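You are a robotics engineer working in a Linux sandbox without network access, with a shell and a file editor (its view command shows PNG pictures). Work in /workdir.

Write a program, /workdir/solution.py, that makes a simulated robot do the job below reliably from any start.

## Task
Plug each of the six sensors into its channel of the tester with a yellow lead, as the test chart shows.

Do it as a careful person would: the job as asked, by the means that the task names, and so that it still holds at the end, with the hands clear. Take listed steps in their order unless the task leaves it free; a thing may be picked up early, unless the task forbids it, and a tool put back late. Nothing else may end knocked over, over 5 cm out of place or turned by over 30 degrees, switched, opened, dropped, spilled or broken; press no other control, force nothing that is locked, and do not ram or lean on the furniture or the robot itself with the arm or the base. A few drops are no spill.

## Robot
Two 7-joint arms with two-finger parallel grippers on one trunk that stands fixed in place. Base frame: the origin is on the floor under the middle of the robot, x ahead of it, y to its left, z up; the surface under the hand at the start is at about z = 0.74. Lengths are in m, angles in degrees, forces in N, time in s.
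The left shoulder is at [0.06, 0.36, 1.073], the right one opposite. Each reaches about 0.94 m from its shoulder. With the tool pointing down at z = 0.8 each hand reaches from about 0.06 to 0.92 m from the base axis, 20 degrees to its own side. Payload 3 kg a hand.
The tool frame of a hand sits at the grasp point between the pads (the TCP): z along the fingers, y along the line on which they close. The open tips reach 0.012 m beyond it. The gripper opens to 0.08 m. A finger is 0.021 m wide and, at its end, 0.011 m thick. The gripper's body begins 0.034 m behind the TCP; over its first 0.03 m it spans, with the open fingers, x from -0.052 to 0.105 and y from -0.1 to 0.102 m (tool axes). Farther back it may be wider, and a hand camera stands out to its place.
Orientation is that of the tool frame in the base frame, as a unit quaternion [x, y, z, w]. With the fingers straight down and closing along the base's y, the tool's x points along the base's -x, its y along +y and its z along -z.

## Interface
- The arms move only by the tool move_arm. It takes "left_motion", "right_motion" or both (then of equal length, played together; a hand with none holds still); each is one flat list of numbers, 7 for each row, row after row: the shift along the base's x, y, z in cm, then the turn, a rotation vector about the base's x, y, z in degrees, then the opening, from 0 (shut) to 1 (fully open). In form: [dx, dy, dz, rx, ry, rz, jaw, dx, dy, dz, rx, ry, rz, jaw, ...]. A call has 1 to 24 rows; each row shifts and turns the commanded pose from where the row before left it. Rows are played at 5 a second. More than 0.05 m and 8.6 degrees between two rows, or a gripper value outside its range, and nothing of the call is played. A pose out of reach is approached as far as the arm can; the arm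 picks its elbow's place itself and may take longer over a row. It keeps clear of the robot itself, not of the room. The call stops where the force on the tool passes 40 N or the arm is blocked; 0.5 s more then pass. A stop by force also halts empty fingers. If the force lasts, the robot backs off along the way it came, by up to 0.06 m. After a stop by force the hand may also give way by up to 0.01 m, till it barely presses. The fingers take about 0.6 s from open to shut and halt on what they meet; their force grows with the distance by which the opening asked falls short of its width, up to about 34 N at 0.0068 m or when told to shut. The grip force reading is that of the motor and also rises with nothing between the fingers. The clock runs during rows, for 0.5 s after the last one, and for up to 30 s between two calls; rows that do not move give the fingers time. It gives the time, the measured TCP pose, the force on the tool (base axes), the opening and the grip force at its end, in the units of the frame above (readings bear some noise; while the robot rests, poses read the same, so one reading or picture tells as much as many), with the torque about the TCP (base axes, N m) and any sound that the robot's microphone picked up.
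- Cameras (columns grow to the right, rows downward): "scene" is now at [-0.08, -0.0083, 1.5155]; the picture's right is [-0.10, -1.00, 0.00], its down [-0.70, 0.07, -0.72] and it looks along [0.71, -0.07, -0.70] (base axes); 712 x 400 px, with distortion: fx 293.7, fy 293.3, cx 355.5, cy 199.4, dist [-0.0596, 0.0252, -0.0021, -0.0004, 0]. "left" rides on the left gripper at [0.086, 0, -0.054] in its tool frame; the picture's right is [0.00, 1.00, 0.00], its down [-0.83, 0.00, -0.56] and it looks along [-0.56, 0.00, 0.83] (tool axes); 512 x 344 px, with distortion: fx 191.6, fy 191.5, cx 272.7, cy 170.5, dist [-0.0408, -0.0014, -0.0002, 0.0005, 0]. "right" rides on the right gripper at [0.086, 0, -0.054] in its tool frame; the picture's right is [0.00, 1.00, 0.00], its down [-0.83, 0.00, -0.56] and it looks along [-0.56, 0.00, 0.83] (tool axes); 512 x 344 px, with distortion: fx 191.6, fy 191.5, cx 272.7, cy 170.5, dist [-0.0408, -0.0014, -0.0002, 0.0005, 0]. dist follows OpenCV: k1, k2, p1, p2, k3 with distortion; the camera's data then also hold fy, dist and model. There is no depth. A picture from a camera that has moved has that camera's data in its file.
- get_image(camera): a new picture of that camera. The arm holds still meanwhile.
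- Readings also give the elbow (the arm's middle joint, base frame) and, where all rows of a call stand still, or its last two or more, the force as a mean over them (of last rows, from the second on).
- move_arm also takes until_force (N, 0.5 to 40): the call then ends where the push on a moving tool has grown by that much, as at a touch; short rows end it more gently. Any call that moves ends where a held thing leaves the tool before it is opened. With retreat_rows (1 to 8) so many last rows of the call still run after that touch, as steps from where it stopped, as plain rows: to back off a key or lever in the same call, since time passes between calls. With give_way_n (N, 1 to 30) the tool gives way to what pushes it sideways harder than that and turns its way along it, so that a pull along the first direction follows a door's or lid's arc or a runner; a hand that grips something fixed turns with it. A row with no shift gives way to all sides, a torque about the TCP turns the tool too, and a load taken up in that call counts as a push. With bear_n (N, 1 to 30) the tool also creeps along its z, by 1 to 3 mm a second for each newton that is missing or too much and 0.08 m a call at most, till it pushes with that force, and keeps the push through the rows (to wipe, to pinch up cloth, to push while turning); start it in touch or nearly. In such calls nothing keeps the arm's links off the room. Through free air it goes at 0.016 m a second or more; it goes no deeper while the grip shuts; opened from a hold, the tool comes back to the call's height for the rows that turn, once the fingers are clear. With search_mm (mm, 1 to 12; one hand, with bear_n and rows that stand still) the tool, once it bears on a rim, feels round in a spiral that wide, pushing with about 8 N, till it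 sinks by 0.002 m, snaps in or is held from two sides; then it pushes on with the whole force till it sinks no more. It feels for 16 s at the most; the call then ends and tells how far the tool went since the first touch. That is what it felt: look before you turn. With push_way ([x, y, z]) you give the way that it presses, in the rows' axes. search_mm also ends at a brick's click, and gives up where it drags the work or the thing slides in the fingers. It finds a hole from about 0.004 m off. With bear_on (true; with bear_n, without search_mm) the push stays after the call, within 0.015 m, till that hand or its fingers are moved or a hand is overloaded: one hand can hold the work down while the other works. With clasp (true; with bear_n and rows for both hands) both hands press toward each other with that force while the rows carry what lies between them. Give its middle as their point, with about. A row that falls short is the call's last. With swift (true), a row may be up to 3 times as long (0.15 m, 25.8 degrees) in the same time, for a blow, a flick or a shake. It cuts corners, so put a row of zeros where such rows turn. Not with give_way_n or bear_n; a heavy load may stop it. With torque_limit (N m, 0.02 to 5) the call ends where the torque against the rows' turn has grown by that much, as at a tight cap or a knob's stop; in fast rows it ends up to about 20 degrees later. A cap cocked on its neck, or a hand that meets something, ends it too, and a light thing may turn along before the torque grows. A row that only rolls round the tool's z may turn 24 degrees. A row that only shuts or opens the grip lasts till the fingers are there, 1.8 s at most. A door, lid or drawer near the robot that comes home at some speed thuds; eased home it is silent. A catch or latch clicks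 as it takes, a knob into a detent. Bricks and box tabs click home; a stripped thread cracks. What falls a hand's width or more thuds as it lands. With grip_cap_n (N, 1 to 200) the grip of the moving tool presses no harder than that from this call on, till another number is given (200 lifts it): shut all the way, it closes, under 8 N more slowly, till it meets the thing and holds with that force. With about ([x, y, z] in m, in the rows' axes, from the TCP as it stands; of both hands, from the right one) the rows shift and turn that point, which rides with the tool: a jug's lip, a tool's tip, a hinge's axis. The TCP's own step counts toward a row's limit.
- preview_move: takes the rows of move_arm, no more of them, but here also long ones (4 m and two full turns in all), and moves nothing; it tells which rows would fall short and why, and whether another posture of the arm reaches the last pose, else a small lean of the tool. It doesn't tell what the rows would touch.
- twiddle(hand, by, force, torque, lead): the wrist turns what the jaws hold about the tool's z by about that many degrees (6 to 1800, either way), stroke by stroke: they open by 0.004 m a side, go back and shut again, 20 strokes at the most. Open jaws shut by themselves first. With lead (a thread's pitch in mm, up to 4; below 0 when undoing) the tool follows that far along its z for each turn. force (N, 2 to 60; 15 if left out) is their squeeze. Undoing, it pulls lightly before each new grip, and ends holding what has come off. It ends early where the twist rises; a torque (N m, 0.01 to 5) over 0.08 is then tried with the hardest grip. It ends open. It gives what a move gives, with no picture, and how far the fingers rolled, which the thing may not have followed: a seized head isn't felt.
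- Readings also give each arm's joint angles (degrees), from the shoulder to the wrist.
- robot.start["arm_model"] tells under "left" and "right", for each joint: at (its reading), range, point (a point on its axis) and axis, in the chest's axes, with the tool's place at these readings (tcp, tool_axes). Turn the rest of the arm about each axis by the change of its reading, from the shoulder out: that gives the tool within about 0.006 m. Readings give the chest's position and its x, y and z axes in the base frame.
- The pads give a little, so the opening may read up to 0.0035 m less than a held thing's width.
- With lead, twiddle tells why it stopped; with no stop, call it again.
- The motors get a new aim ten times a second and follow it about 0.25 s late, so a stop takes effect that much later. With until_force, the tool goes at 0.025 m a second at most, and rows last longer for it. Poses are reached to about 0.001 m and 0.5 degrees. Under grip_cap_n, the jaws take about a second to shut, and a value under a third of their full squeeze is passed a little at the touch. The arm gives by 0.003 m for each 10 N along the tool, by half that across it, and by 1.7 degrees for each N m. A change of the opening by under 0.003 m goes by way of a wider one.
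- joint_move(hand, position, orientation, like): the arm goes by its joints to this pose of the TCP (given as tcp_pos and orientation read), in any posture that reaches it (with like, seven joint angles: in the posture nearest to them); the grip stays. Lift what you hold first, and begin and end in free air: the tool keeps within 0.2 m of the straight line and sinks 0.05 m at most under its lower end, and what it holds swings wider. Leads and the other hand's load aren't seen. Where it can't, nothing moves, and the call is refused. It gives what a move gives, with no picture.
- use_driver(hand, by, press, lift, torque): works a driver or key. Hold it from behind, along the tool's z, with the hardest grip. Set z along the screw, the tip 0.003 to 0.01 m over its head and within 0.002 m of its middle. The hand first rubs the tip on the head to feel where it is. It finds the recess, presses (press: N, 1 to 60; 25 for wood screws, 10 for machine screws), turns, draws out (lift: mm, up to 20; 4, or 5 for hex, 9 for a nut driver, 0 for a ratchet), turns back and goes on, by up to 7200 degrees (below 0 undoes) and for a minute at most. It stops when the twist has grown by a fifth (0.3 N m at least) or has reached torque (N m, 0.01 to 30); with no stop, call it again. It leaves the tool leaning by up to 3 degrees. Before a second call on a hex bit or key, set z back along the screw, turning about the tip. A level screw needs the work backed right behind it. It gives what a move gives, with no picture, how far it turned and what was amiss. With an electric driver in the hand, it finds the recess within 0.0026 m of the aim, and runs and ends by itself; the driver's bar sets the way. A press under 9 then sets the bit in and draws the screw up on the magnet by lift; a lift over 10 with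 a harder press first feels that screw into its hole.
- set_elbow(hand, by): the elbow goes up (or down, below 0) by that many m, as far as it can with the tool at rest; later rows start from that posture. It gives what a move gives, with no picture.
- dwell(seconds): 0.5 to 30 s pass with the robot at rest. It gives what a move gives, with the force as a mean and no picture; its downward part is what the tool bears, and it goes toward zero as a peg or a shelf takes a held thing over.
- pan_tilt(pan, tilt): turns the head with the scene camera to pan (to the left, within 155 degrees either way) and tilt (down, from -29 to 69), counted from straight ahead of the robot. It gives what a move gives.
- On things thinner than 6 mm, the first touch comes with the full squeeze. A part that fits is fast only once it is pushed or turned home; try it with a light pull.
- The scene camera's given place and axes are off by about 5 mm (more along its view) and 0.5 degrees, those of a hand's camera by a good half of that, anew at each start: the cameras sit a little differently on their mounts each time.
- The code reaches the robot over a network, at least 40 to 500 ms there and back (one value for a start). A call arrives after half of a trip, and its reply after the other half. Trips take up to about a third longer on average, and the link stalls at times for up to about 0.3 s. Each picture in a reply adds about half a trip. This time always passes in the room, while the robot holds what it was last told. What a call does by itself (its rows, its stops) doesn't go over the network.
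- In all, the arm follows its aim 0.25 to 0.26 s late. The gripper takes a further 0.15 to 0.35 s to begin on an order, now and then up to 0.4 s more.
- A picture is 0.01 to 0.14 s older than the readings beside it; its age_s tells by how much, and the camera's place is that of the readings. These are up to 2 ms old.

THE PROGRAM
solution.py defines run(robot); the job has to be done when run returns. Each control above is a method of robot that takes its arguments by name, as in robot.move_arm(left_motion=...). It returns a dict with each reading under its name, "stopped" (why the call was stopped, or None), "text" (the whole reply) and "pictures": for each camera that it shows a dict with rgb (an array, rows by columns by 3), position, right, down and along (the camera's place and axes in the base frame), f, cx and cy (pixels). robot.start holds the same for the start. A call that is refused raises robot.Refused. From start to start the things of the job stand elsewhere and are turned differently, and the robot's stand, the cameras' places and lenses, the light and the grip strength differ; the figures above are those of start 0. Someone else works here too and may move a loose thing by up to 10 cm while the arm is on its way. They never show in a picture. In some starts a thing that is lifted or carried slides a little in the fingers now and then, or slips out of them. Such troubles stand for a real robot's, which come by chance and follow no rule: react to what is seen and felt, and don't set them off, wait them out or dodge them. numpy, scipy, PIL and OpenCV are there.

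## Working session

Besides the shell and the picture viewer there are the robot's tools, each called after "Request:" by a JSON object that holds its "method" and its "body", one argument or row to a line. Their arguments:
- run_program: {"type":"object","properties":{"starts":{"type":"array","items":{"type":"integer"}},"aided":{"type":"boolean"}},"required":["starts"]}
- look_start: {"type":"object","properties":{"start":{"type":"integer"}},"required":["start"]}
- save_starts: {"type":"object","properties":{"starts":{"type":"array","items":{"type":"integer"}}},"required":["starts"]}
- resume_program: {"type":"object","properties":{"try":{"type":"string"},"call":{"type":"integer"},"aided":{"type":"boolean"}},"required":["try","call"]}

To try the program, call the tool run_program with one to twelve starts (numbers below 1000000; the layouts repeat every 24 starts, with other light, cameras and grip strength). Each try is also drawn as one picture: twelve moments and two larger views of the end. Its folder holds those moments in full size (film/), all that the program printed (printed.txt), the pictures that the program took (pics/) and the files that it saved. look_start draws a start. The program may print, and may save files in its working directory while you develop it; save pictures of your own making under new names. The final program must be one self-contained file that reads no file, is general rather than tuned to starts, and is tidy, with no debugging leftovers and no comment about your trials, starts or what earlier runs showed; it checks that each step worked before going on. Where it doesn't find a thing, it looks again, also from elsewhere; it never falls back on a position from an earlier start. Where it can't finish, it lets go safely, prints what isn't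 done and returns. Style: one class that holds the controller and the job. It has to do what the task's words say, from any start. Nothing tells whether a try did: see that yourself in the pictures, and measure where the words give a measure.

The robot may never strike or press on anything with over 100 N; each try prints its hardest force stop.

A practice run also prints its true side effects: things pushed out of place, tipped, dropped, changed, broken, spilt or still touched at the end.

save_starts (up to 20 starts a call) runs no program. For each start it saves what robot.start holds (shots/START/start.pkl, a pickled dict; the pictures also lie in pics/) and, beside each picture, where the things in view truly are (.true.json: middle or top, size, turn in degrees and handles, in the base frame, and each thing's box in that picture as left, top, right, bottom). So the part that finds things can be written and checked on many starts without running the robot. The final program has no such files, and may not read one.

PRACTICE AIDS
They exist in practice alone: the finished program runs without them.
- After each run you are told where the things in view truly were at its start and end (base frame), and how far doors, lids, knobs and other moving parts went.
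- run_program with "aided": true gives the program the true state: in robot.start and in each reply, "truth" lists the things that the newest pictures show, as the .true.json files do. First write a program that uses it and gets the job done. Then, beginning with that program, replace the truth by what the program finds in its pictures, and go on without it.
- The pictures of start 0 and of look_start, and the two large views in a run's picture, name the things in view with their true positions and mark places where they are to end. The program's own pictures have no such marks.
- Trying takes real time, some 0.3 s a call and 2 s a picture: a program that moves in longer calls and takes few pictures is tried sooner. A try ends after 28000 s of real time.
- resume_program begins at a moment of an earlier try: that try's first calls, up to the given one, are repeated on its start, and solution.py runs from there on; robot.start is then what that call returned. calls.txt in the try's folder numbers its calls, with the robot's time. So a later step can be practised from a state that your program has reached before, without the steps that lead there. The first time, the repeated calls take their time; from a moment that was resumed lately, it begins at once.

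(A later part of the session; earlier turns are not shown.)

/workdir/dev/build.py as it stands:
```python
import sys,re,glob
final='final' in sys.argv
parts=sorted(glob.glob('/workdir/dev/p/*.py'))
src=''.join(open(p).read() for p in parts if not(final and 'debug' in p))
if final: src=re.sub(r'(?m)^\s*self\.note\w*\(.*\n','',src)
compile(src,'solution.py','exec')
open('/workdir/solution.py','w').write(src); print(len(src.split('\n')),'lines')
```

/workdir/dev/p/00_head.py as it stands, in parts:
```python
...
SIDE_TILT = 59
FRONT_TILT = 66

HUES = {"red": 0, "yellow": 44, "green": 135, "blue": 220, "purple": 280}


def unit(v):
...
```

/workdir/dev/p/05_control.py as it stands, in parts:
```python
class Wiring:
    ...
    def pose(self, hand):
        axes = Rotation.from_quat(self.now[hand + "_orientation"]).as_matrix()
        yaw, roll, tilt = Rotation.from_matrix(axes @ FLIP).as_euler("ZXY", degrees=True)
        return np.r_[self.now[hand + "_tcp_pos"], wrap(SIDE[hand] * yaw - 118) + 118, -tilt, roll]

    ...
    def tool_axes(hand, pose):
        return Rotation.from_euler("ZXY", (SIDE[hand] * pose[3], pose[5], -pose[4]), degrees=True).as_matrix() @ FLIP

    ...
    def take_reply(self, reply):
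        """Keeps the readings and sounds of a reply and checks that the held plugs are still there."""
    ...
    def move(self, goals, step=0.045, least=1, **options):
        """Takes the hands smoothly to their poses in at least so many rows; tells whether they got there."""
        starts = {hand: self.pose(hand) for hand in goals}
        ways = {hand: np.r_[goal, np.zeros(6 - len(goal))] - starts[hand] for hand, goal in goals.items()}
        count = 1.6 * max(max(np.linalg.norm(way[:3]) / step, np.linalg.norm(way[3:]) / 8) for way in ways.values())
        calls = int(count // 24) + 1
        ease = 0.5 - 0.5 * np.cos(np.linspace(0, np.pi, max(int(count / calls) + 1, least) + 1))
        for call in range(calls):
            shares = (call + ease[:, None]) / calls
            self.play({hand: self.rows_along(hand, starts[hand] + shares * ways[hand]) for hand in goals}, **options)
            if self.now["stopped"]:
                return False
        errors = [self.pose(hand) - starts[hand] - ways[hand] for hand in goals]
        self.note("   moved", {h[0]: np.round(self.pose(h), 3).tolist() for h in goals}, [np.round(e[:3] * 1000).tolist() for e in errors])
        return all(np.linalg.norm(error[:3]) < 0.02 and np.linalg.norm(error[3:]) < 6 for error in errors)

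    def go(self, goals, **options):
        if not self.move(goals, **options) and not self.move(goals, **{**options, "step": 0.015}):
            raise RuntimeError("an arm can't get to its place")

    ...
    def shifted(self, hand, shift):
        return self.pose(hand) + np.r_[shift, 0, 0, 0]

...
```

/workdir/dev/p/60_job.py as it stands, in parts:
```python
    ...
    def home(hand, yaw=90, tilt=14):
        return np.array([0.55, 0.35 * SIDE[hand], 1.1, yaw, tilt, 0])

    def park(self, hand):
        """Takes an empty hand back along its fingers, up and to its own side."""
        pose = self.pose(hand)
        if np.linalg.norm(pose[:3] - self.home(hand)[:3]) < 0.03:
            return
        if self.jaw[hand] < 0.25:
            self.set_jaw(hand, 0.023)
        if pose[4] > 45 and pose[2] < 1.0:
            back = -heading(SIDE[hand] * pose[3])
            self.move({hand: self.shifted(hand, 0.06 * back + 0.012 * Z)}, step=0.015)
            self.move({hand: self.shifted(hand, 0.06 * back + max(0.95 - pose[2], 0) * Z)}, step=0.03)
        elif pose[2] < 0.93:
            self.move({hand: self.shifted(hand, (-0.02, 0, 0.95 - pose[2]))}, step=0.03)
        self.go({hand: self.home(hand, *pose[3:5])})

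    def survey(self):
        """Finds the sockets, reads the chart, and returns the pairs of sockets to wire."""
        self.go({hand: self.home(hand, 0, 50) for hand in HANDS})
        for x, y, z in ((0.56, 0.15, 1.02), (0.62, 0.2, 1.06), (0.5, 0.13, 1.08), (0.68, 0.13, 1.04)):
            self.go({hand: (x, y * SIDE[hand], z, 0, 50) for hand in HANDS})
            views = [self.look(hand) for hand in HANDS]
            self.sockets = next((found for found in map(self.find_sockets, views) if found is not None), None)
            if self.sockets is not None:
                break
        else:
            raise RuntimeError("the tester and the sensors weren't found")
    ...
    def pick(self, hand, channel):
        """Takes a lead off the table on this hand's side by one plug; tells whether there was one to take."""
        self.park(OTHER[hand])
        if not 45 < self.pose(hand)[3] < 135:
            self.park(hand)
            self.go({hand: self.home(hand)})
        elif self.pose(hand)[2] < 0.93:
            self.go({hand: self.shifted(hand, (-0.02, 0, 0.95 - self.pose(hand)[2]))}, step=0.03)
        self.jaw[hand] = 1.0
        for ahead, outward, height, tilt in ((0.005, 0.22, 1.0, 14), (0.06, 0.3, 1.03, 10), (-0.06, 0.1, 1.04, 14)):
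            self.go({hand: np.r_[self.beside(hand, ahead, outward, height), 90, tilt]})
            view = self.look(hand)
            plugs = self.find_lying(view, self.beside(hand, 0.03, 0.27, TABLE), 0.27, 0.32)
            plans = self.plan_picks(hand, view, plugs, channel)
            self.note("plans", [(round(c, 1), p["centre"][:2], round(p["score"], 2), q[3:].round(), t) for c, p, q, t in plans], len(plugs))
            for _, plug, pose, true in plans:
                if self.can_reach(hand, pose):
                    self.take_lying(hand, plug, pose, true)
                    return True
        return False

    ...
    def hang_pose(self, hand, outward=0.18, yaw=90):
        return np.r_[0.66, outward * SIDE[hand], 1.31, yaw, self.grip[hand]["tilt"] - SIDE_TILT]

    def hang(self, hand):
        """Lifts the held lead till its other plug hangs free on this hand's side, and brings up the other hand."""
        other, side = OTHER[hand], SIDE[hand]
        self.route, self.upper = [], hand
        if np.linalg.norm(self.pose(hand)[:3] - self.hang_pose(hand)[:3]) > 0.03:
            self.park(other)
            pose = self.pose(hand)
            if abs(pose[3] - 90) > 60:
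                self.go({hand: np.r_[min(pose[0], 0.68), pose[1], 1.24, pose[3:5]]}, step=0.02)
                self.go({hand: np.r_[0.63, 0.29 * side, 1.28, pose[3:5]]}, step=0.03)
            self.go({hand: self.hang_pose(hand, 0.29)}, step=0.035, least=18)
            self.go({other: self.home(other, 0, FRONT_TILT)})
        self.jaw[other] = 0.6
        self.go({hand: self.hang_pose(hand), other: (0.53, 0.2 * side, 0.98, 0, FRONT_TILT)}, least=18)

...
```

```bash
cd /workdir/dev; python3 - <<'E'
p='p/60_job.py'; s=open(p).read()
s=s.replace('''        if np.linalg.norm(pose[:3] - self.home(hand)[:3]) < 0.03:
            return
''','''        if np.allclose(pose, self.home(hand), atol=(0.02, 0.02, 0.02, 3, 3, 3)):
            return
''')
s=s.replace('''        self.go({hand: self.home(hand, *pose[3:5])})

    def survey''','''        if not self.move({hand: self.home(hand)}):
            orientation = Rotation.from_matrix(self.tool_axes(hand, self.home(hand))).as_quat()
            self.take_reply(self.robot.joint_move(hand=hand, position=self.home(hand)[:3].tolist(),
                                                  orientation=orientation.tolist(), like=HOME_JOINTS))

    def survey''')
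s=s.replace("self.home(hand, 0, 50)","self.home(hand)")
s=s.replace('''        if not 45 < self.pose(hand)[3] < 135:
            self.park(hand)
            self.go({hand: self.home(hand)})
        elif self.pose(hand)[2] < 0.93:
            self.go({hand: self.shifted(hand, (-0.02, 0, 0.95 - self.pose(hand)[2]))}, step=0.03)
''','''        self.park(hand)
''')
s=s.replace('''            self.go({hand: self.hang_pose(hand, 0.29)}, step=0.035, least=18)
            self.go({other: self.home(other, 0, FRONT_TILT)})
''','''            self.go({hand: self.hang_pose(hand, 0.29), other: (0.53, -0.12 * side, 1.02, 0, FRONT_TILT)}, step=0.035, least=18)
''')
s=s.replace('''        self.go({hand: self.home(hand, *pose[3:5])})
        self.go({hand: pose + np.r_[0.12 * back''','''        if socket < 6:
            self.go({hand: self.home(hand, *pose[3:5])})
        self.go({hand: pose + np.r_[0.12 * back''')
open(p,'w').write(s)
p='p/00_head.py'; s=open(p).read()
s=s.replace('''FRONT_TILT = 66
''','''FRONT_TILT = 66

# The arms' posture at rest, with the wrist bent down (degrees).
HOME_JOINTS = [0, -5, 0, 120, -15, 65, -75]
''')
open(p,'w').write(s)
p='p/05_control.py'; s=open(p).read()
s=s.replace('''[np.round(e[:3] * 1000).tolist() for e in errors])''','''[np.round(e[:3] * 1000).tolist() for e in errors], [np.round(self.now[h + "_joint angles"]).astype(int).tolist() for h in goals])''')
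open(p,'w').write(s)
E
python3 build.py
```

```text
983 lines
```

Request:
{"method": "run_program", "body": {
  "starts": [2016,2018,2020,2021],
  "aided": true
}}

```text
start 2016: the program ran to its end; ended at 710 s after 352 calls; force stops 0; side effects: none; picture: runs/019_start2016/film.png
truly, at the start (base frame, m): test lead middle [0.631, 0.305, 0.745]; test plug middle [0.576, 0.197, 0.747], turned -12.0 degrees; test plug middle [0.623, 0.188, 0.747], turned 3.0 degrees; test lead middle [0.691, 0.323, 0.743]; test plug middle [0.705, 0.205, 0.747], turned 115.0 degrees; test plug middle [0.748, 0.218, 0.747], turned 81.0 degrees; test lead middle [0.838, 0.327, 0.743]; test plug middle [0.813, 0.21, 0.747], turned 96.0 degrees; test plug middle [0.861, 0.209, 0.747], turned 76.0 degrees; test lead middle [0.556, -0.323, 0.743]; test plug middle [0.569, -0.205, 0.747], turned -56.0 degrees; test plug middle [0.615, -0.22, 0.747], turned -95.0 degrees; test lead middle [0.739, -0.351, 0.743]; test plug middle [0.721, -0.233, 0.747], turned -87.0 degrees; test plug middle [0.769, -0.235, 0.747], turned -106.0 degrees; test lead middle [0.818, -0.364, 0.743]
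truly, at the end (base frame, m): test lead middle [0.693, 0.023, 0.828]; test plug middle [0.65, 0.09, 0.817], turned -89.0 degrees; test plug middle [0.78, -0.006, 0.817], turned -91.0 degrees; test lead middle [0.717, -0.023, 0.821]; test plug middle [0.651, -0.054, 0.817], turned -90.0 degrees; test plug middle [0.78, 0.042, 0.817], turned -92.0 degrees; test lead middle [0.731, 0.0, 0.88]; test plug middle [0.78, 0.09, 0.817], turned -91.0 degrees; test plug middle [0.65, 0.042, 0.817], turned -90.0 degrees; test lead middle [0.717, -0.096, 0.811]; test plug middle [0.65, -0.15, 0.817], turned 90.0 degrees; test plug middle [0.78, -0.054, 0.817], turned 91.0 degrees; test lead middle [0.718, -0.037, 0.816]; test plug middle [0.65, -0.006, 0.817], turned 89.0 degrees; test plug middle [0.78, -0.102, 0.817], turned 90.0 degrees; test lead middle [0.717, -0.102, 0.814]
409 !! setback the hanging plug wasn't caught

start 2018: the program crashed; ended at 933 s after 510 calls; force stops 0; side effects: tw lead a is still touched; picture: runs/019_start2018/film.png
truly, at the start (base frame, m): test lead middle [0.569, 0.279, 0.743]; test plug middle [0.564, 0.159, 0.747], turned 105.0 degrees; test plug middle [0.611, 0.167, 0.747], turned 85.0 degrees; test lead middle [0.757, 0.339, 0.744]; test plug middle [0.69, 0.238, 0.747], turned 78.0 degrees; test plug middle [0.736, 0.223, 0.747], turned 68.0 degrees; test lead middle [0.781, 0.317, 0.744]; test plug middle [0.811, 0.198, 0.747], turned 9.0 degrees; test plug middle [0.855, 0.227, 0.747], turned 41.0 degrees; test lead middle [0.646, -0.394, 0.743]; test plug middle [0.592, -0.287, 0.747], turned -67.0 degrees; test plug middle [0.638, -0.274, 0.747], turned -90.0 degrees; test lead middle [0.72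, -0.363, 0.743]; test plug middle [0.697, -0.241, 0.747], turned -62.0 degrees; test plug middle [0.746, -0.252, 0.747], turned -109.0 degrees; test lead middle [0.801, -0.381, 0.743]
truly, at the end (base frame, m): test lead middle [0.719, 0.036, 0.813]; test plug middle [0.651, 0.09, 0.818], turned -90.0 degrees; test plug middle [0.78, -0.007, 0.818], turned -92.0 degrees; test lead middle [0.721, -0.027, 0.815]; test plug middle [0.651, -0.055, 0.818], turned -89.0 degrees; test plug middle [0.78, 0.041, 0.817], turned -91.0 degrees; test lead middle [0.654, 0.242, 1.148]; test plug middle [0.66, 0.178, 1.298], turned 90.0 degrees; test plug middle [0.667, 0.247, 0.938], turned -99.0 degrees; test lead middle [0.717, -0.098, 0.812]; test plug middle [0.649, -0.15, 0.817], turned 90.0 degrees; test plug middle [0.78, -0.054, 0.817], turned 90.0 degrees; test lead middle [0.721, -0.037, 0.814]; test plug middle [0.651, -0.006, 0.818], turned 91.0 degrees; test plug middle [0.78, -0.102, 0.817], turned 90.0 degrees; test lead middle [0.72, -0.1, 0.813]
88 !! setback the hanging plug wasn't caught
212 !! setback the hanging plug wasn't caught
470 !! setback the hanging plug wasn't caught
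622 !! setback the hanging plug wasn't caught
767 !! setback the hanging plug wasn't caught
788 !! setback the hanging plug wasn't caught
808 !! setback the hanging plug wasn't caught
829 !! setback the hanging plug wasn't caught
850 !! setback the hanging plug wasn't caught
871 !! setback the hanging plug wasn't caught
891 !! setback the hanging plug wasn't caught
912 !! setback the hanging plug wasn't caught
933 !! setback the hanging plug wasn't caught
Traceback (most recent call last):
  File "solution.py", line 982, in run
    Wiring(robot).run()
    ~~~~~~~~~~~~~~~~~^^
  File "solution.py", line 975, in run
    self.connect(channel, sensor)
    ~~~~~~~~~~~~^^^^^^^^^^^^^^^^^
  File "solution.py", line 964, in connect
    self.advance(channel, sensor)
    ~~~~~~~~~~~~^^^^^^^^^^^^^^^^^
  File "solution.py", line 949, in advance
    self.catch(OTHER[holders[0]], FRONT_TILT if holders[0] == top else SIDE_TILT)
    ~~~~~~~~~~^^^^^^^^^^^^^^^^^^^^^^^^^^^^^^^^^^^^^^^^^^^^^^^^^^^^^^^^^^^^^^^^^^^
  File "solution.py", line 823, in catch
    raise RuntimeError("the hanging plug wasn't caught")
RuntimeError: the hanging plug wasn't caught

start 2020: the program crashed; ended at 738 s after 412 calls; force stops 0; side effects: tw lead a is still touched; picture: runs/019_start2020/film.png
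truly, at the start (base frame, m): test lead middle [0.609, 0.318, 0.743]; test plug middle [0.594, 0.2, 0.747], turned 100.0 degrees; test plug middle [0.641, 0.203, 0.747], turned 80.0 degrees; test lead middle [0.726, 0.342, 0.743]; test plug middle [0.702, 0.225, 0.747], turned 96.0 degrees; test plug middle [0.75, 0.225, 0.747], turned 76.0 degrees; test lead middle [0.84, 0.305, 0.743]; test plug middle [0.863, 0.188, 0.747], turned 119.0 degrees; test plug middle [0.907, 0.206, 0.747], turned 99.0 degrees; test lead middle [0.619, -0.348, 0.743]; test plug middle [0.583, -0.234, 0.747], turned -78.0 degrees; test plug middle [0.631, -0.229, 0.747], turned -97.0 degrees; test lead middle [0.751, -0.341, 0.743]; test plug middle [0.697, -0.235, 0.747], turned -69.0 degrees; test plug middle [0.743, -0.222, 0.747], turned -88.0 degrees; test lead middle [0.886, -0.368, 0.743]
truly, at the end (base frame, m): test lead middle [0.701, 0.024, 0.825]; test plug middle [0.65, 0.09, 0.817], turned -90.0 degrees; test plug middle [0.78, -0.006, 0.817], turned -92.0 degrees; test lead middle [0.713, -0.024, 0.821]; test plug middle [0.649, -0.054, 0.818], turned -89.0 degrees; test plug middle [0.78, 0.042, 0.817], turned -91.0 degrees; test lead middle [0.84, 0.305, 0.743]; test plug middle [0.863, 0.188, 0.747], turned 119.0 degrees; test plug middle [0.907, 0.206, 0.747], turned 99.0 degrees; test lead middle [0.718, -0.098, 0.812]; test plug middle [0.65, -0.15, 0.817], turned 89.0 degrees; test plug middle [0.78, -0.054, 0.817], turned 91.0 degrees; test lead middle [0.717, -0.038, 0.816]; test plug middle [0.78, -0.102, 0.817], turned 91.0 degrees; test lead middle [0.654, -0.24, 1.15]; test plug middle [0.66, -0.177, 1.297], turned -91.0 degrees
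198 !! setback the hanging plug wasn't caught
322 !! setback the hanging plug wasn't caught
568 !! setback the hanging plug wasn't caught
589 !! setback the hanging plug wasn't caught
610 !! setback the hanging plug wasn't caught
632 !! setback the hanging plug wasn't caught
653 !! setback the hanging plug wasn't caught
675 !! setback the hanging plug wasn't caught
696 !! setback the hanging plug wasn't caught
717 !! setback the hanging plug wasn't caught
738 !! setback the hanging plug wasn't caught
Traceback (most recent call last):
  File "solution.py", line 982, in run
    Wiring(robot).run()
    ~~~~~~~~~~~~~~~~~^^
  File "solution.py", line 975, in run
    self.connect(channel, sensor)
    ~~~~~~~~~~~~^^^^^^^^^^^^^^^^^
  File "solution.py", line 964, in connect
    self.advance(channel, sensor)
    ~~~~~~~~~~~~^^^^^^^^^^^^^^^^^
  File "solution.py", line 949, in advance
    self.catch(OTHER[holders[0]], FRONT_TILT if holders[0] == top else SIDE_TILT)
    ~~~~~~~~~~^^^^^^^^^^^^^^^^^^^^^^^^^^^^^^^^^^^^^^^^^^^^^^^^^^^^^^^^^^^^^^^^^^^
  File "solution.py", line 823, in catch
    raise RuntimeError("the hanging plug wasn't caught")
RuntimeError: the hanging plug wasn't caught

start 2021: the program crashed; ended at 740 s after 428 calls; force stops 0; side effects: tw lead a is still touched; picture: runs/019_start2021/film.png
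truly, at the start (base frame, m): test lead middle [0.625, 0.288, 0.743]; test plug middle [0.599, 0.171, 0.747], turned 95.0 degrees; test plug middle [0.647, 0.17, 0.747], turned 75.0 degrees; test lead middle [0.729, 0.291, 0.744]; test plug middle [0.689, 0.179, 0.747], turned 166.0 degrees; test plug middle [0.736, 0.171, 0.747], turned 159.0 degrees; test lead middle [0.784, 0.313, 0.744]; test plug middle [0.818, 0.198, 0.747], turned 127.0 degrees; test plug middle [0.86, 0.221, 0.747], turned 138.0 degrees; test lead middle [0.612, -0.381, 0.743]; test plug middle [0.599, -0.262, 0.747], turned -89.0 degrees; test plug middle [0.647, -0.267, 0.747], turned -108.0 degrees; test lead middle [0.781, -0.341, 0.743]; test plug middle [0.701, -0.252, 0.747], turned -54.0 degrees; test plug middle [0.743, -0.227, 0.747], turned -73.0 degrees; test lead middle [0.889, -0.359, 0.743]
truly, at the end (base frame, m): test lead middle [0.717, 0.035, 0.813]; test plug middle [0.78, -0.006, 0.817], turned -91.0 degrees; test lead middle [0.718, -0.026, 0.817]; test plug middle [0.65, -0.054, 0.817], turned -91.0 degrees; test plug middle [0.78, 0.042, 0.817], turned -91.0 degrees; test lead middle [0.764, 0.279, 0.745]; test plug middle [0.841, 0.2, 0.747], turned -60.0 degrees; test plug middle [0.871, 0.228, 0.748], turned 158.0 degrees; test lead middle [0.718, -0.098, 0.812]; test plug middle [0.65, -0.15, 0.817], turned 90.0 degrees; test plug middle [0.78, -0.054, 0.817], turned 90.0 degrees; test lead middle [0.719, -0.037, 0.814]; test plug middle [0.78, -0.102, 0.817], turned 91.0 degrees; test lead middle [0.655, -0.239, 1.148]; test plug middle [0.66, -0.177, 1.294], turned -90.0 degrees; test plug middle [0.668, -0.242, 0.939], turned 100.0 degrees
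88 !! setback the hanging plug wasn't caught
226 !! setback the hanging plug wasn't caught
451 !! setback the hanging plug wasn't caught
577 !! setback the hanging plug wasn't caught
597 !! setback the hanging plug wasn't caught
617 !! setback the hanging plug wasn't caught
638 !! setback the hanging plug wasn't caught
658 !! setback the hanging plug wasn't caught
679 !! setback the hanging plug wasn't caught
700 !! setback the hanging plug wasn't caught
720 !! setback the hanging plug wasn't caught
740 !! setback the hanging plug wasn't caught
Traceback (most recent call last):
  File "solution.py", line 982, in run
    Wiring(robot).run()
    ~~~~~~~~~~~~~~~~~^^
  File "solution.py", line 975, in run
    self.connect(channel, sensor)
    ~~~~~~~~~~~~^^^^^^^^^^^^^^^^^
  File "solution.py", line 964, in connect
    self.advance(channel, sensor)
    ~~~~~~~~~~~~^^^^^^^^^^^^^^^^^
  File "solution.py", line 949, in advance
    self.catch(OTHER[holders[0]], FRONT_TILT if holders[0] == top else SIDE_TILT)
    ~~~~~~~~~~^^^^^^^^^^^^^^^^^^^^^^^^^^^^^^^^^^^^^^^^^^^^^^^^^^^^^^^^^^^^^^^^^^^
  File "solution.py", line 823, in catch
    raise RuntimeError("the hanging plug wasn't caught")
RuntimeError: the hanging plug wasn't caught
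```

```bash
cd /workdir; for r in 2016 2018 2020 2021; do echo == $r; grep -E "hanging|HELD|shut|insert" runs/019_start$r/log.txt | grep -v ">>" | cut -c1-170 | head -52; done | cut -c1-150 | head -130
```

```text
== 2016
  64.8 shut right 0.0129 23.5
  83.0 hanging [ 0.6551 -0.2526  0.9406] -24.08019249851843 0.908889864712967
  86.0 hanging [ 0.6551 -0.2526  0.9405] -21.53190306825094 0.9121523741096732 [ 0.0342 -0.0415 -0.9986]
  91.0 shut left 0.0129 22.9
  91.0 HELD left true-mine [-4.   2.   1.5] tilt 2 yaw 66.0
 106.9 HELD right true-mine [ 0.2 -1.3 -2.5] tilt 2 yaw 89.0
 116.7 insert right 3 0 1 [ 0.3  2.  -6.5]
 131.2 HELD left true-mine [-4.9  0.6  2. ] tilt 2 yaw 90.0
 150.0 insert left 11 0 1 [  5.7  -0.  -11.1]
 175.4 shut left 0.0124 22.9
 193.7 hanging [0.6563 0.2559 0.9335] 20.520265731885388 0.8999897649433687
 196.2 hanging [0.6533 0.2532 0.9359] 22.86350327141359 0.7656498253194486 [ 0.0045  0.0199 -0.9998]
 201.1 shut right 0.0129 23.1
 201.1 HELD right true-mine [-0.1  0.4  3.1] tilt 1 yaw -68.0
 217.4 HELD left true-mine [ 0.1 -0.  -1.2] tilt 1 yaw -91.0
 224.2 insert left 2 0 1 [-0.4  1.1 -8.4]
 238.9 HELD right true-mine [-0.3 -0.   2.6] tilt 0 yaw -89.0
 252.8 insert right 6 0 1 [ -0.2  -0.  -12.2]
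 279.1 shut right 0.0123 22.9
 297.5 hanging [ 0.6567 -0.2548  0.9371] -23.48298584883732 0.9133117013699247
 300.5 hanging [ 0.654  -0.252   0.9398] -25.144014768436104 0.7538161200377516 [ 0.0227 -0.0308 -0.9993]
 306.3 shut left 0.0128 22.9
 306.3 HELD left true-mine [-2.2  1.7  1.2] tilt 1 yaw 65.0
 322.0 HELD right true-mine [ 0.2 -0.4 -1.8] tilt 1 yaw 91.0
 330.6 insert right 4 0 1 [ 0.   0.7 -6.7]
 345.1 HELD left true-mine [-2.9 -0.1  1.5] tilt 1 yaw 89.0
 358.7 insert left 8 0 1 [  2.9   0.2 -11.4]
 383.2 shut left 0.0126 23.1
 401.7 hanging [0.66   0.2559 0.9322] 16.493131745996564 0.9047280186318837
 404.6 hanging [0.6531 0.2493 0.9397] 19.230471585998373 0.5850930047818128 [ 0.0229  0.0115 -0.9997]
 408.7 !! setback the hanging plug wasn't caught
 418.1 hanging [0.6534 0.2494 0.9394] 26.150654069418636 0.9016611432904675
 421.6 hanging [0.6533 0.2494 0.9392] 23.161784395243444 0.9018680931848957 [ 0.0209  0.0184 -0.9996]
 426.6 shut right 0.0126 22.5
 426.6 HELD right true-mine [-1.6 -0.8  2.8] tilt 4 yaw -64.0
 442.7 HELD left true-mine [-0.2  1.  -1. ] tilt 1 yaw -92.0
 450.1 insert left 1 0 1 [-0.4  0.5 -9.1]
 464.7 HELD right true-mine [-2.5  0.1  2.6] tilt 4 yaw -90.0
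 479.4 insert right 9 0 1 [  3.3   0.2 -12. ]
 505.1 shut right 0.0126 23.4
 523.5 hanging [ 0.6585 -0.2539  0.9351] -23.249826343991135 0.9092612986325831
 526.5 hanging [ 0.6563 -0.2516  0.937 ] -23.895836570599638 0.7846001723686701 [ 0.0196 -0.029  -0.9994]
 531.6 shut left 0.0129 23.0
 531.6 HELD left true-mine [  -6.3  101.6 -120. ] tilt 1 yaw 90.0
 547.0 HELD right true-mine [  1.1  49.6 -48.4] tilt 1 yaw 90.0
 554.3 insert right 5 0 1 [ 0.5  1.2 -6. ]
 569.0 HELD left true-mine [ 26.3 -37.9 -92.3] tilt 1 yaw 90.0
 581.9 insert left 10 0 1 [  3.1   0.1 -12.1]
 607.1 shut left 0.0131 22.7
 625.5 hanging [0.6706 0.2556 0.9345] -3.1266055607254373 0.8983994067935785
 628.7 hanging [0.6661 0.2518 0.939 ] -5.772780166671382 0.7763966392772969 [ 0.0538  0.0046 -0.9985]
 634.4 shut right 0.0124 23.1
== 2018
  63.6 shut right 0.0124 39.1
  81.3 hanging [ 0.6605 -0.2571  0.9316] -18.82494282125559 0.8923183234675736
  84.1 hanging [ 0.6551 -0.252   0.937 ] -18.02963789606804 0.6477003441314904 [ 0.039  -0.0314 -0.9987]
  88.2 !! setback the hanging plug wasn't caught
  97.2 hanging [ 0.6553 -0.2521  0.9371] -25.316499174730684 0.8968113145942717
 100.2 hanging [ 0.6553 -0.2521  0.9369] -22.232178408639196 0.9021136916857548 [ 0.0403 -0.0358 -0.9985]
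 105.0 shut left 0.0126 38.9
 105.0 HELD left true-mine [-4.2  1.3  4.1] tilt 1 yaw 64.0
 120.5 HELD right true-mine [-0.  -1.1 -2. ] tilt 2 yaw 90.0
 126.8 insert right 3 0 1 [ 0.4  1.2 -7.7]
 141.1 HELD left true-mine [-4.4  0.   3.7] tilt 1 yaw 89.0
 155.3 insert left 11 0 1 [  4.   -0.2 -13.7]
 180.3 shut left 0.0131 39.4
 205.0 hanging [0.6601 0.257  0.9277] 22.99812214069982 0.8992535495486215
 208.1 hanging [0.6525 0.2499 0.9354] 27.36614664770704 0.5402576614343769 [ 0.0394  0.0292 -0.9988]
 212.0 !! setback the hanging plug wasn't caught
 221.0 hanging [0.6531 0.2492 0.9357] 29.636598019022927 0.8492764589884406
 224.4 hanging [0.6532 0.2495 0.9349] 25.021660981644203 0.8467062584776721 [ 0.0337  0.0226 -0.9992]
 229.4 shut right 0.0128 38.9
 229.4 HELD right true-mine [-5.5 -2.8  4.1] tilt 5 yaw -61.0
 245.6 HELD left true-mine [-0.4  1.7  0.1] tilt 9 yaw -91.0
 256.4 insert left 2 0 1 [ 0.4 -2.6 -9.3]
 272.0 HELD right true-mine [-6.1 -0.6  4.3] tilt 5 yaw -90.0
 292.0 insert right 6 0 0 [ -6.3  -0.  -13.8]
 307.8 insert right 6 1 0 [ -6.    2.5 -13.7]
 319.3 insert right 6 2 1 [  6.5   1.2 -13.4]
 344.0 shut right 0.0125 39.1
 361.7 hanging [ 0.6603 -0.2543  0.9348] -21.23160800543499 0.9008714822797018
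 364.5 hanging [ 0.6575 -0.2517  0.9376] -22.415180368471066 0.7905949651043516 [ 0.034  -0.0363 -0.9988]
 369.3 shut left 0.0126 39.0
 369.3 HELD left true-mine [-5.5  1.8  4.4] tilt 1 yaw 69.0
 384.7 HELD right true-mine [ 0.6 -0.2 -2.7] tilt 0 yaw 90.0
 390.8 insert right 4 0 1 [ 0.7  0.7 -6.7]
 404.8 HELD left true-mine [-4.8 -0.2  4.5] tilt 1 yaw 90.0
 419.8 insert left 8 0 1 [  5.2   0.6 -13.4]
 444.6 shut left 0.0125 39.2
 462.4 hanging [0.6617 0.26   0.9305] 23.50652686847539 0.886032833712427
 465.5 hanging [0.6554 0.2538 0.9368] 24.058472989590854 0.5658735121456127 [ 0.0284  0.0252 -0.9993]
 470.0 !! setback the hanging plug wasn't caught
 479.1 hanging [0.6558 0.2534 0.9373] 29.742508361075465 0.8440896454222291
 482.7 hanging [0.6557 0.2534 0.9368] 24.95969247570497 0.8596644598700799 [ 0.0398  0.0297 -0.9988]
 487.9 shut right 0.0125 39.1
 487.9 HELD right true-mine [-5.  -3.1  4.2] tilt 3 yaw -60.0
 503.7 HELD left true-mine [-0.   1.1 -0.7] tilt 5 yaw -91.0
 510.9 insert left 1 0 1 [ 0.2 -0.6 -9.1]
 525.3 HELD right true-mine [-6.6 -0.2  3.6] tilt 3 yaw -90.0
 543.4 insert right 9 0 0 [ -6.6  -0.1 -13. ]
 560.8 insert right 9 1 0 [ -6.1   1.7 -12.9]
 572.3 insert right 9 2 1 [  6.8   0.3 -12.8]
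 596.8 shut right 0.0121 39.4
 614.6 hanging [ 0.6621 -0.2575  0.9319] -16.71092130626837 0.8924628290497889
 617.6 hanging [ 0.6567 -0.2522  0.9376] -16.681980525359698 0.6341154320972683 [ 0.0317 -0.0227 -0.9992]
== 2020
  65.5 shut right 0.0125 28.5
  84.0 hanging [ 0.6583 -0.2555  0.9346] -21.81397650932422 0.9016523422038135
  87.0 hanging [ 0.6558 -0.2529  0.9369] -23.90740694791578 0.7816513209495478 [ 0.0255 -0.0294 -0.9992]
  93.0 shut left 0.0128 29.0
  93.0 HELD left true-mine [-5.6  2.5  4.1] tilt 1 yaw 67.0
 108.9 HELD right true-mine [ 0.3 -0.5 -1.7] tilt 1 yaw 91.0
 115.5 insert right 3 0 1 [ 0.1  0.1 -8. ]
 130.0 HELD left true-mine [-5.2 -0.4  3.5] tilt 1 yaw 89.0
 147.5 insert left 11 0 1 [  6.    0.1 -13. ]
 173.2 shut left 0.0127 29.2
 191.5 hanging [0.661  0.2568 0.9328] 15.382949731805397 0.9092547396685022
 194.2 hanging [0.6543 0.2503 0.9396] 16.13302294066424 0.5995650521675426 [ 0.0281  0.015  -0.9995]
 198.4 !! setback the hanging plug wasn't caught
 208.0 hanging [0.6544 0.25   0.9397] 25.385973472058794 0.9009441648190591
 211.0 hanging [0.6546 0.2503 0.9389] 22.31237752165991 0.9052115843216104 [ 0.0213  0.0208 -0.9996]
 215.9 shut right 0.0129 28.9
 215.9 HELD right true-mine [-2.7 -1.7  2.1] tilt 2 yaw -65.0
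 232.2 HELD left true-mine [0.1 1.  0.6] tilt 2 yaw -91.0
 239.2 insert left 2 0 1 [-0.1  0.  -9.6]
 253.8 HELD right true-mine [-2.9 -0.1  1.4] tilt 3 yaw -90.0
 270.2 insert right 6 0 1 [  2.5   0.8 -11.1]
 295.8 shut right 0.0124 29.3
 314.1 hanging [ 0.6593 -0.2551  0.9349] -19.387208238077136 0.9089054106652171
```

View /workdir/runs/019_start2016/film.png

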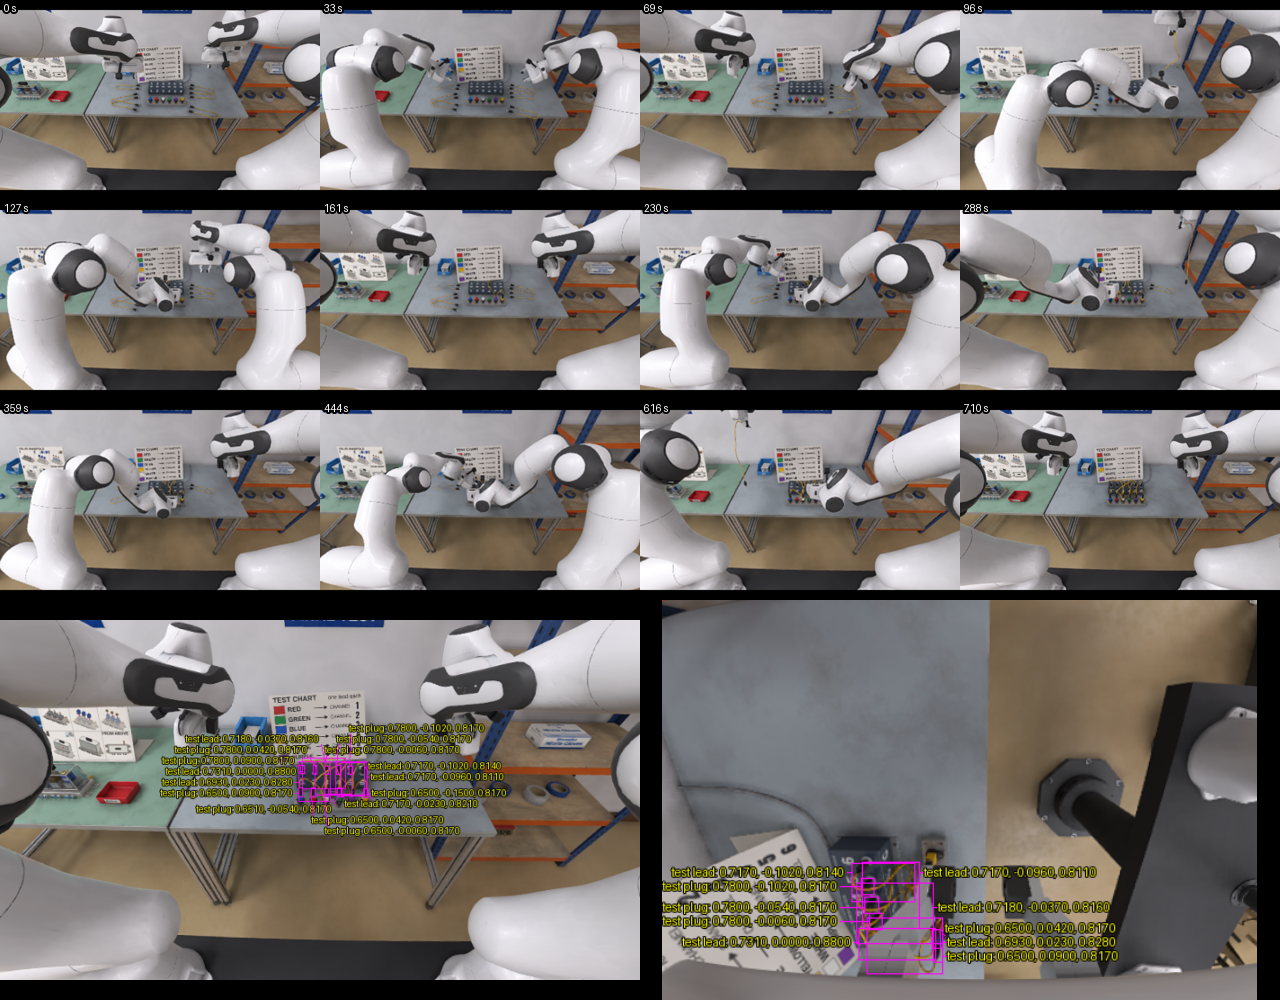

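```bash
cd /workdir; awk '$1>175 && $1<232' runs/019_start2018/log.txt | cut -c1-260; echo; awk '$1>750 && $1<812' runs/019_start2018/log.txt | cut -c1-260
```

```text
 176.6    moved {'l': [0.613, 0.174, 0.769, 101.38, -30.823, -0.062]} [[1.0, -0.0, 0.0]] [[-14, 40, 31, 122, 42, 14, -110]]
 177.9    moved {'l': [0.613, 0.175, 0.757, 101.363, -31.247, 0.059]} [[0.0, 0.0, 0.0]] [[-15, 42, 31, 122, 42, 14, -112]]
 177.9 down [ 0.0003  0.0002  0.0004 -0.053  -0.2472  0.059 ] [0.2, -0.9, -0.5]
 180.3 shut left 0.0131 39.4
 181.7    moved {'l': [0.613, 0.175, 0.787, 101.363, -31.247, 0.059]} [[0.0, 0.0, -0.0]] [[-15, 37, 32, 124, 42, 16, -110]]
 184.3    moved {'l': [0.612, 0.225, 0.957, 101.567, -20.19, 0.329]} [[-1.0, 0.0, -0.0]] [[-10, 10, 21, 127, 25, 39, -87]]
 184.3 == advance 2 6 ['left'] [] right {'left': {'tip': array([-0.0227, -0.    ,  0.0265]), 'tilt': 59.0, 'true': True}, 'right': None}
 189.0    moved {'l': [0.661, 0.29, 1.31, 90.162, 0.081, -0.243], 'r': [0.53, -0.121, 1.02, -0.062, 65.76, 0.096]} [[1.0, -0.0, 0.0], [0.0, -1.0, 0.0]] [[-7, 14, 18, 65, -5, 101, -81], [6, -8, 24, 145, -124, 31, -36]]
 193.2    moved {'l': [0.659, 0.18, 1.31, 89.838, -0.0, 0.162], 'r': [0.53, 0.2, 0.979, -0.063, 66.173, 0.096]} [[-1.0, 0.0, 0.0], [0.0, 0.0, -1.0]] [[2, 22, 21, 55, -8, 105, -70], [30, 36, 36, 102, -104, 65, -56]]
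 196.3   pic 27 right [([0.647, 0.194, 0.941], -72.0, 11), ([0.659, 0.179, 1.298], 87.0, 60)]
 196.3   pic 28 right [([0.636, 0.207, 0.94], -71.0, 9), ([0.659, 0.179, 1.298], 87.0, 60)]
 196.3   pic 29 right [([0.629, 0.232, 0.94], -73.0, 6), ([0.659, 0.179, 1.298], 87.0, 60)]
 196.3 spot 0.852968 [0.6516 0.1904 0.9402]
 196.3 spot 0.6297896 [0.6356 0.2024 0.9402]
 196.3 spot 0.6799479 [0.6316 0.2264 0.9402]
 199.8   pic 30 right [([0.676, 0.217, 0.939], -77.0, 8), ([0.659, 0.179, 1.298], 87.0, 60)]
 199.8   pic 31 right [([0.672, 0.208, 0.939], -76.0, 9), ([0.659, 0.179, 1.298], 87.0, 60)]
 199.8   pic 32 right [([0.662, 0.208, 0.939], -75.0, 8), ([0.659, 0.179, 1.298], 87.0, 60)]
 199.8 spot 0.9234394 [0.6656 0.2184 0.9402]
 199.8 spot 0.93476164 [0.6676 0.2084 0.9402]
 199.8 spot 0.8182112 [0.6616 0.2084 0.9402]
 203.4   pic 33 right [([0.647, 0.253, 0.94], -77.0, 2), ([0.659, 0.179, 1.298], 87.0, 60)]
 203.4   pic 34 right [([0.647, 0.253, 0.94], -76.0, 2), ([0.659, 0.179, 1.298], 87.0, 60)]
 203.4   pic 35 right [([0.648, 0.252, 0.94], -76.0, 2), ([0.659, 0.179, 1.298], 87.0, 60)]
 203.4 spot 0.98175174 [0.6476 0.2524 0.9402]
 203.4 spot 0.98175174 [0.6476 0.2524 0.9402]
 203.4 spot 0.976 [0.6436 0.2504 0.9402]
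 205.0    moved {'r': [0.568, 0.16, 0.945, -0.159, 66.331, 0.033]} [[-0.0, -1.0, -0.0]] [[26, 37, 32, 104, -110, 60, -52]]
 205.0   pic 36 right [([0.65, 0.248, 0.939], -76.0, 2), ([0.66, 0.179, 1.298], 87.0, 60)]
 205.0 hanging [0.6601 0.257  0.9277] 22.99812214069982 0.8992535495486215
 208.1    moved {'r': [0.61, 0.236, 0.93, -22.761, 65.702, -0.279]} [[1.0, -0.0, -0.0]] [[25, 49, 31, 87, -126, 39, -61]]
 208.1   pic 37 right [([0.65, 0.247, 0.939], -76.0, 2), ([0.659, 0.179, 1.298], 87.0, 60)]
 208.1 hanging [0.6525 0.2499 0.9354] 27.36614664770704 0.5402576614343769 [ 0.0394  0.0292 -0.9988]
 212.0    moved {'r': [0.536, 0.205, 0.932, -22.749, 65.797, -0.297]} [[0.0, 1.0, 1.0]] [[24, 37, 32, 105, -128, 44, -51]]
 212.0 !! setback the hanging plug wasn't caught
 212.0 == advance 2 6 ['left'] [] left {'left': {'tip': array([-0.0227, -0.    ,  0.0265]), 'tilt': 59.0, 'true': True}, 'right': None}
 216.2    moved {'l': [0.66, 0.18, 1.31, 89.838, -0.0, 0.162], 'r': [0.53, 0.2, 0.98, 0.067, 66.014, 0.317]} [[0.0, 0.0, 0.0], [0.0, 0.0, -0.0]] [[3, 22, 21, 54, -8, 106, -70], [29, 36, 36, 101, -104, 65, -56]]
 219.3   pic 38 right [([0.65, 0.247, 0.939], -76.0, 2), ([0.661, 0.179, 1.298], 88.0, 60)]
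 219.3   pic 39 right [([0.65, 0.247, 0.939], -76.0, 2), ([0.661, 0.179, 1.298], 88.0, 60)]
 219.3   pic 40 right [([0.65, 0.247, 0.939], -76.0, 2), ([0.661, 0.179, 1.298], 88.0, 60)]
 219.3 spot 0.98102635 [0.6486 0.2463 0.9405]
 219.3 spot 0.98102635 [0.6486 0.2463 0.9405]
 219.3 spot 0.98102635 [0.6486 0.2463 0.9405]
 221.0    moved {'r': [0.573, 0.156, 0.946, 0.029, 66.077, -0.255]} [[-0.0, -0.0, 0.0]] [[26, 36, 32, 104, -110, 60, -53]]
 221.0   pic 41 right [([0.65, 0.247, 0.939], -76.0, 2), ([0.661, 0.179, 1.298], 88.0, 60)]
 221.0 hanging [0.6531 0.2492 0.9357] 29.636598019022927 0.8492764589884406
 224.4    moved {'r': [0.605, 0.222, 0.938, -29.651, 65.616, 0.04]} [[-1.0, 0.0, -1.0]] [[22, 46, 30, 90, -133, 31, -57]]
 224.4   pic 42 right [([0.65, 0.247, 0.939], -76.0, 2), ([0.661, 0.179, 1.298], 88.0, 60)]
 224.4 hanging [0.6532 0.2495 0.9349] 25.021660981644203 0.8467062584776721 [ 0.0337  0.0226 -0.9992]
 227.0    moved {'r': [0.65, 0.247, 0.938, -29.935, 66.082, 0.314]} [[1.0, -0.0, 0.0]] [[24, 55, 31, 75, -130, 27, -66]]
 229.4 shut right 0.0128 38.9
 229.4   pic 43 right [([0.648, 0.246, 0.939], -61.0, 5), ([0.661, 0.179, 1.298], 88.0, 60)]
 229.4 HELD right true-mine [-5.5 -2.8  4.1] tilt 5 yaw -61.0
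 229.4 == advance 2 6 ['left', 'right'] [] left {'left': {'tip': array([-0.0227, -0.    ,  0.0265]), 'tilt': 59.0, 'true': True}, 'right': {'tip': array([-0.0242, -0.    ,  0.0154]), 'tilt': 66, 'true': True}}

 750.4    moved {'l': [0.66, 0.291, 1.31, 89.838, -0.243, -0.081], 'r': [0.53, -0.12, 1.02, 0.13, 66.014, 0.221]} [[-1.0, 1.0, -0.0], [0.0, 0.0, -0.0]] [[-18, 15, 32, 65, -8, 102, -79], [3, -8, 27, 144, -123, 31, -35]]
 754.5    moved {'l': [0.66, 0.18, 1.31, 89.919, 0.243, -0.081], 'r': [0.53, 0.2, 0.98, 0.0, 66.077, 0.0]} [[-0.0, -0.0, -0.0], [-0.0, 0.0, 0.0]] [[-5, 23, 34, 55, -13, 105, -67], [28, 36, 38, 102, -105, 66, -57]]
 757.6   pic 88 right [([0.66, 0.179, 1.298], 89.0, 62), ([0.666, 0.256, 0.939], -98.0, 1)]
 757.6   pic 89 right [([0.66, 0.179, 1.298], 89.0, 62), ([0.666, 0.255, 0.939], -99.0, 1)]
 757.6   pic 90 right [([0.66, 0.179, 1.298], 89.0, 62), ([0.666, 0.255, 0.939], -99.0, 1)]
 757.6 spot 0.9932918 [0.6619 0.2537 0.9398]
 757.6 spot 0.9932918 [0.6619 0.2537 0.9398]
 757.6 spot 0.9932918 [0.6619 0.2537 0.9398]
 759.3    moved {'r': [0.587, 0.163, 0.945, -0.159, 66.077, 0.034]} [[0.0, -0.0, 0.0]] [[23, 40, 35, 101, -112, 61, -55]]
 759.3   pic 91 right [([0.66, 0.179, 1.298], 89.0, 62), ([0.666, 0.251, 0.939], -99.0, 2)]
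 759.3 hanging [0.6757 0.258  0.9291] 27.135855392207986 0.8743977577928804
 762.4    moved {'r': [0.628, 0.233, 0.931, -27.097, 65.492, -0.232]} [[1.0, -0.0, -1.0]] [[22, 51, 33, 83, -130, 33, -63]]
 762.4   pic 92 right [([0.66, 0.179, 1.298], 89.0, 62), ([0.667, 0.25, 0.939], -99.0, 2)]
 762.4 hanging [0.6699 0.253  0.9337] 34.90647942073895 0.635885805447924 [ 0.0491  0.0203 -0.9986]
 766.9    moved {'r': [0.556, 0.196, 0.931, -27.117, 65.8, -0.044]} [[-1.0, -1.0, -1.0]] [[19, 39, 35, 104, -135, 39, -51]]
 766.9 !! setback the hanging plug wasn't caught
 766.9 == advance 0 7 ['left'] [] left {'left': {'tip': array([-0.0232, -0.    ,  0.0257]), 'tilt': 59.0, 'true': True}, 'right': None}
 771.0    moved {'l': [0.66, 0.18, 1.309, 89.919, 0.243, -0.081], 'r': [0.53, 0.201, 0.98, -0.255, 65.76, -0.028]} [[-0.0, -0.0, -1.0], [0.0, 1.0, 0.0]] [[-6, 23, 34, 55, -13, 105, -67], [28, 36, 38, 102, -105, 66, -57]]
 774.1   pic 93 right [([0.66, 0.179, 1.297], 89.0, 62), ([0.667, 0.25, 0.939], -99.0, 2)]
 774.1   pic 94 right [([0.66, 0.179, 1.297], 89.0, 62), ([0.667, 0.25, 0.939], -99.0, 2)]
 774.1   pic 95 right [([0.66, 0.179, 1.297], 89.0, 62), ([0.667, 0.25, 0.939], -99.0, 2)]
 774.1 spot 0.997 [0.662  0.2499 0.9389]
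 774.1 spot 0.99676263 [0.662  0.2499 0.9389]
 774.1 spot 0.9966193 [0.662  0.2499 0.9389]
 775.9    moved {'r': [0.588, 0.16, 0.943, -0.192, 66.172, -0.125]} [[1.0, -0.0, -1.0]] [[23, 40, 35, 101, -112, 61, -54]]
 775.9   pic 96 right [([0.66, 0.178, 1.297], 90.0, 62), ([0.667, 0.25, 0.939], -99.0, 2)]
 775.9 hanging [0.6693 0.2513 0.9353] 34.048381418523576 0.8357697524995368
 779.3    moved {'r': [0.622, 0.223, 0.938, -29.91, 66.022, 0.33]} [[0.0, -1.0, -0.0]] [[20, 49, 33, 86, -134, 30, -59]]
 779.3   pic 97 right [([0.66, 0.179, 1.297], 89.0, 62), ([0.667, 0.25, 0.939], -99.0, 2)]
 779.3 hanging [0.6695 0.2516 0.9349] 30.98270797948615 0.8295316693043217 [ 0.0699  0.0066 -0.9975]
 782.2    moved {'r': [0.664, 0.25, 0.939, -29.904, 66.156, -0.397]} [[-1.0, 0.0, 1.0]] [[23, 58, 32, 71, -128, 26, -70]]
 784.7 shut right 0.0177 39.1
 787.7    moved {'r': [0.596, 0.209, 0.939, -29.904, 66.156, -0.397]} [[1.0, -0.0, 1.0]] [[19, 44, 34, 94, -136, 33, -55]]
 787.7 !! setback the hanging plug wasn't caught
 787.7 == advance 0 7 ['left'] [] left {'left': {'tip': array([-0.0232, -0.    ,  0.0257]), 'tilt': 59.0, 'true': True}, 'right': None}
 791.9    moved {'l': [0.66, 0.18, 1.31, 89.838, -0.324, -0.163], 'r': [0.53, 0.201, 0.978, -0.221, 66.014, 0.13]} [[-0.0, -0.0, 0.0], [-0.0, 1.0, -1.0]] [[-6, 23, 34, 55, -13, 105, -67], [28, 36, 37, 102, -105, 65, -57]]
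 795.0   pic 98 right [([0.66, 0.178, 1.299], 89.0, 62), ([0.666, 0.249, 0.938], -99.0, 2)]
 795.0   pic 99 right [([0.66, 0.178, 1.299], 89.0, 62), ([0.666, 0.249, 0.938], -99.0, 2)]
 795.0   pic 100 right [([0.66, 0.178, 1.299], 89.0, 62), ([0.666, 0.249, 0.938], -99.0, 2)]
 795.0 spot 0.997 [0.6601 0.2476 0.9402]
 795.0 spot 0.997 [0.6601 0.2476 0.9402]
 795.0 spot 0.997 [0.6601 0.2476 0.9402]
 796.7    moved {'r': [0.584, 0.156, 0.946, 0.034, 66.014, 0.158]} [[-1.0, -1.0, 1.0]] [[23, 38, 34, 102, -111, 60, -54]]
 796.7   pic 101 right [([0.659, 0.178, 1.3], 89.0, 62), ([0.666, 0.249, 0.938], -99.0, 2)]
 796.7 hanging [0.6685 0.2503 0.9346] 32.94081437778769 0.8385933664873086
 800.1    moved {'r': [0.621, 0.223, 0.937, -29.888, 65.849, -0.315]} [[1.0, 0.0, -0.0]] [[21, 48, 32, 86, -134, 30, -60]]
 800.1   pic 102 right [([0.659, 0.178, 1.299], 89.0, 62), ([0.666, 0.248, 0.939], -99.0, 2)]
 800.1 hanging [0.6681 0.2498 0.9351] 32.17316216787563 0.845976636984495 [ 0.069   0.0147 -0.9975]
 802.6    moved {'r': [0.663, 0.247, 0.938, -29.898, 65.863, 0.109]} [[-0.0, 0.0, -0.0]] [[23, 57, 31, 72, -128, 26, -69]]
 804.9 shut right 0.0178 38.6
 808.1    moved {'r': [0.595, 0.207, 0.938, -29.907, 66.016, 0.068]} [[1.0, -0.0, -1.0]] [[19, 44, 34, 94, -137, 33, -54]]
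 808.1 !! setback the hanging plug wasn't caught
 808.1 == advance 0 7 ['left'] [] left {'left': {'tip': array([-0.0232, -0.    ,  0.0257]), 'tilt': 59.0, 'true': True}, 'right': None}
```

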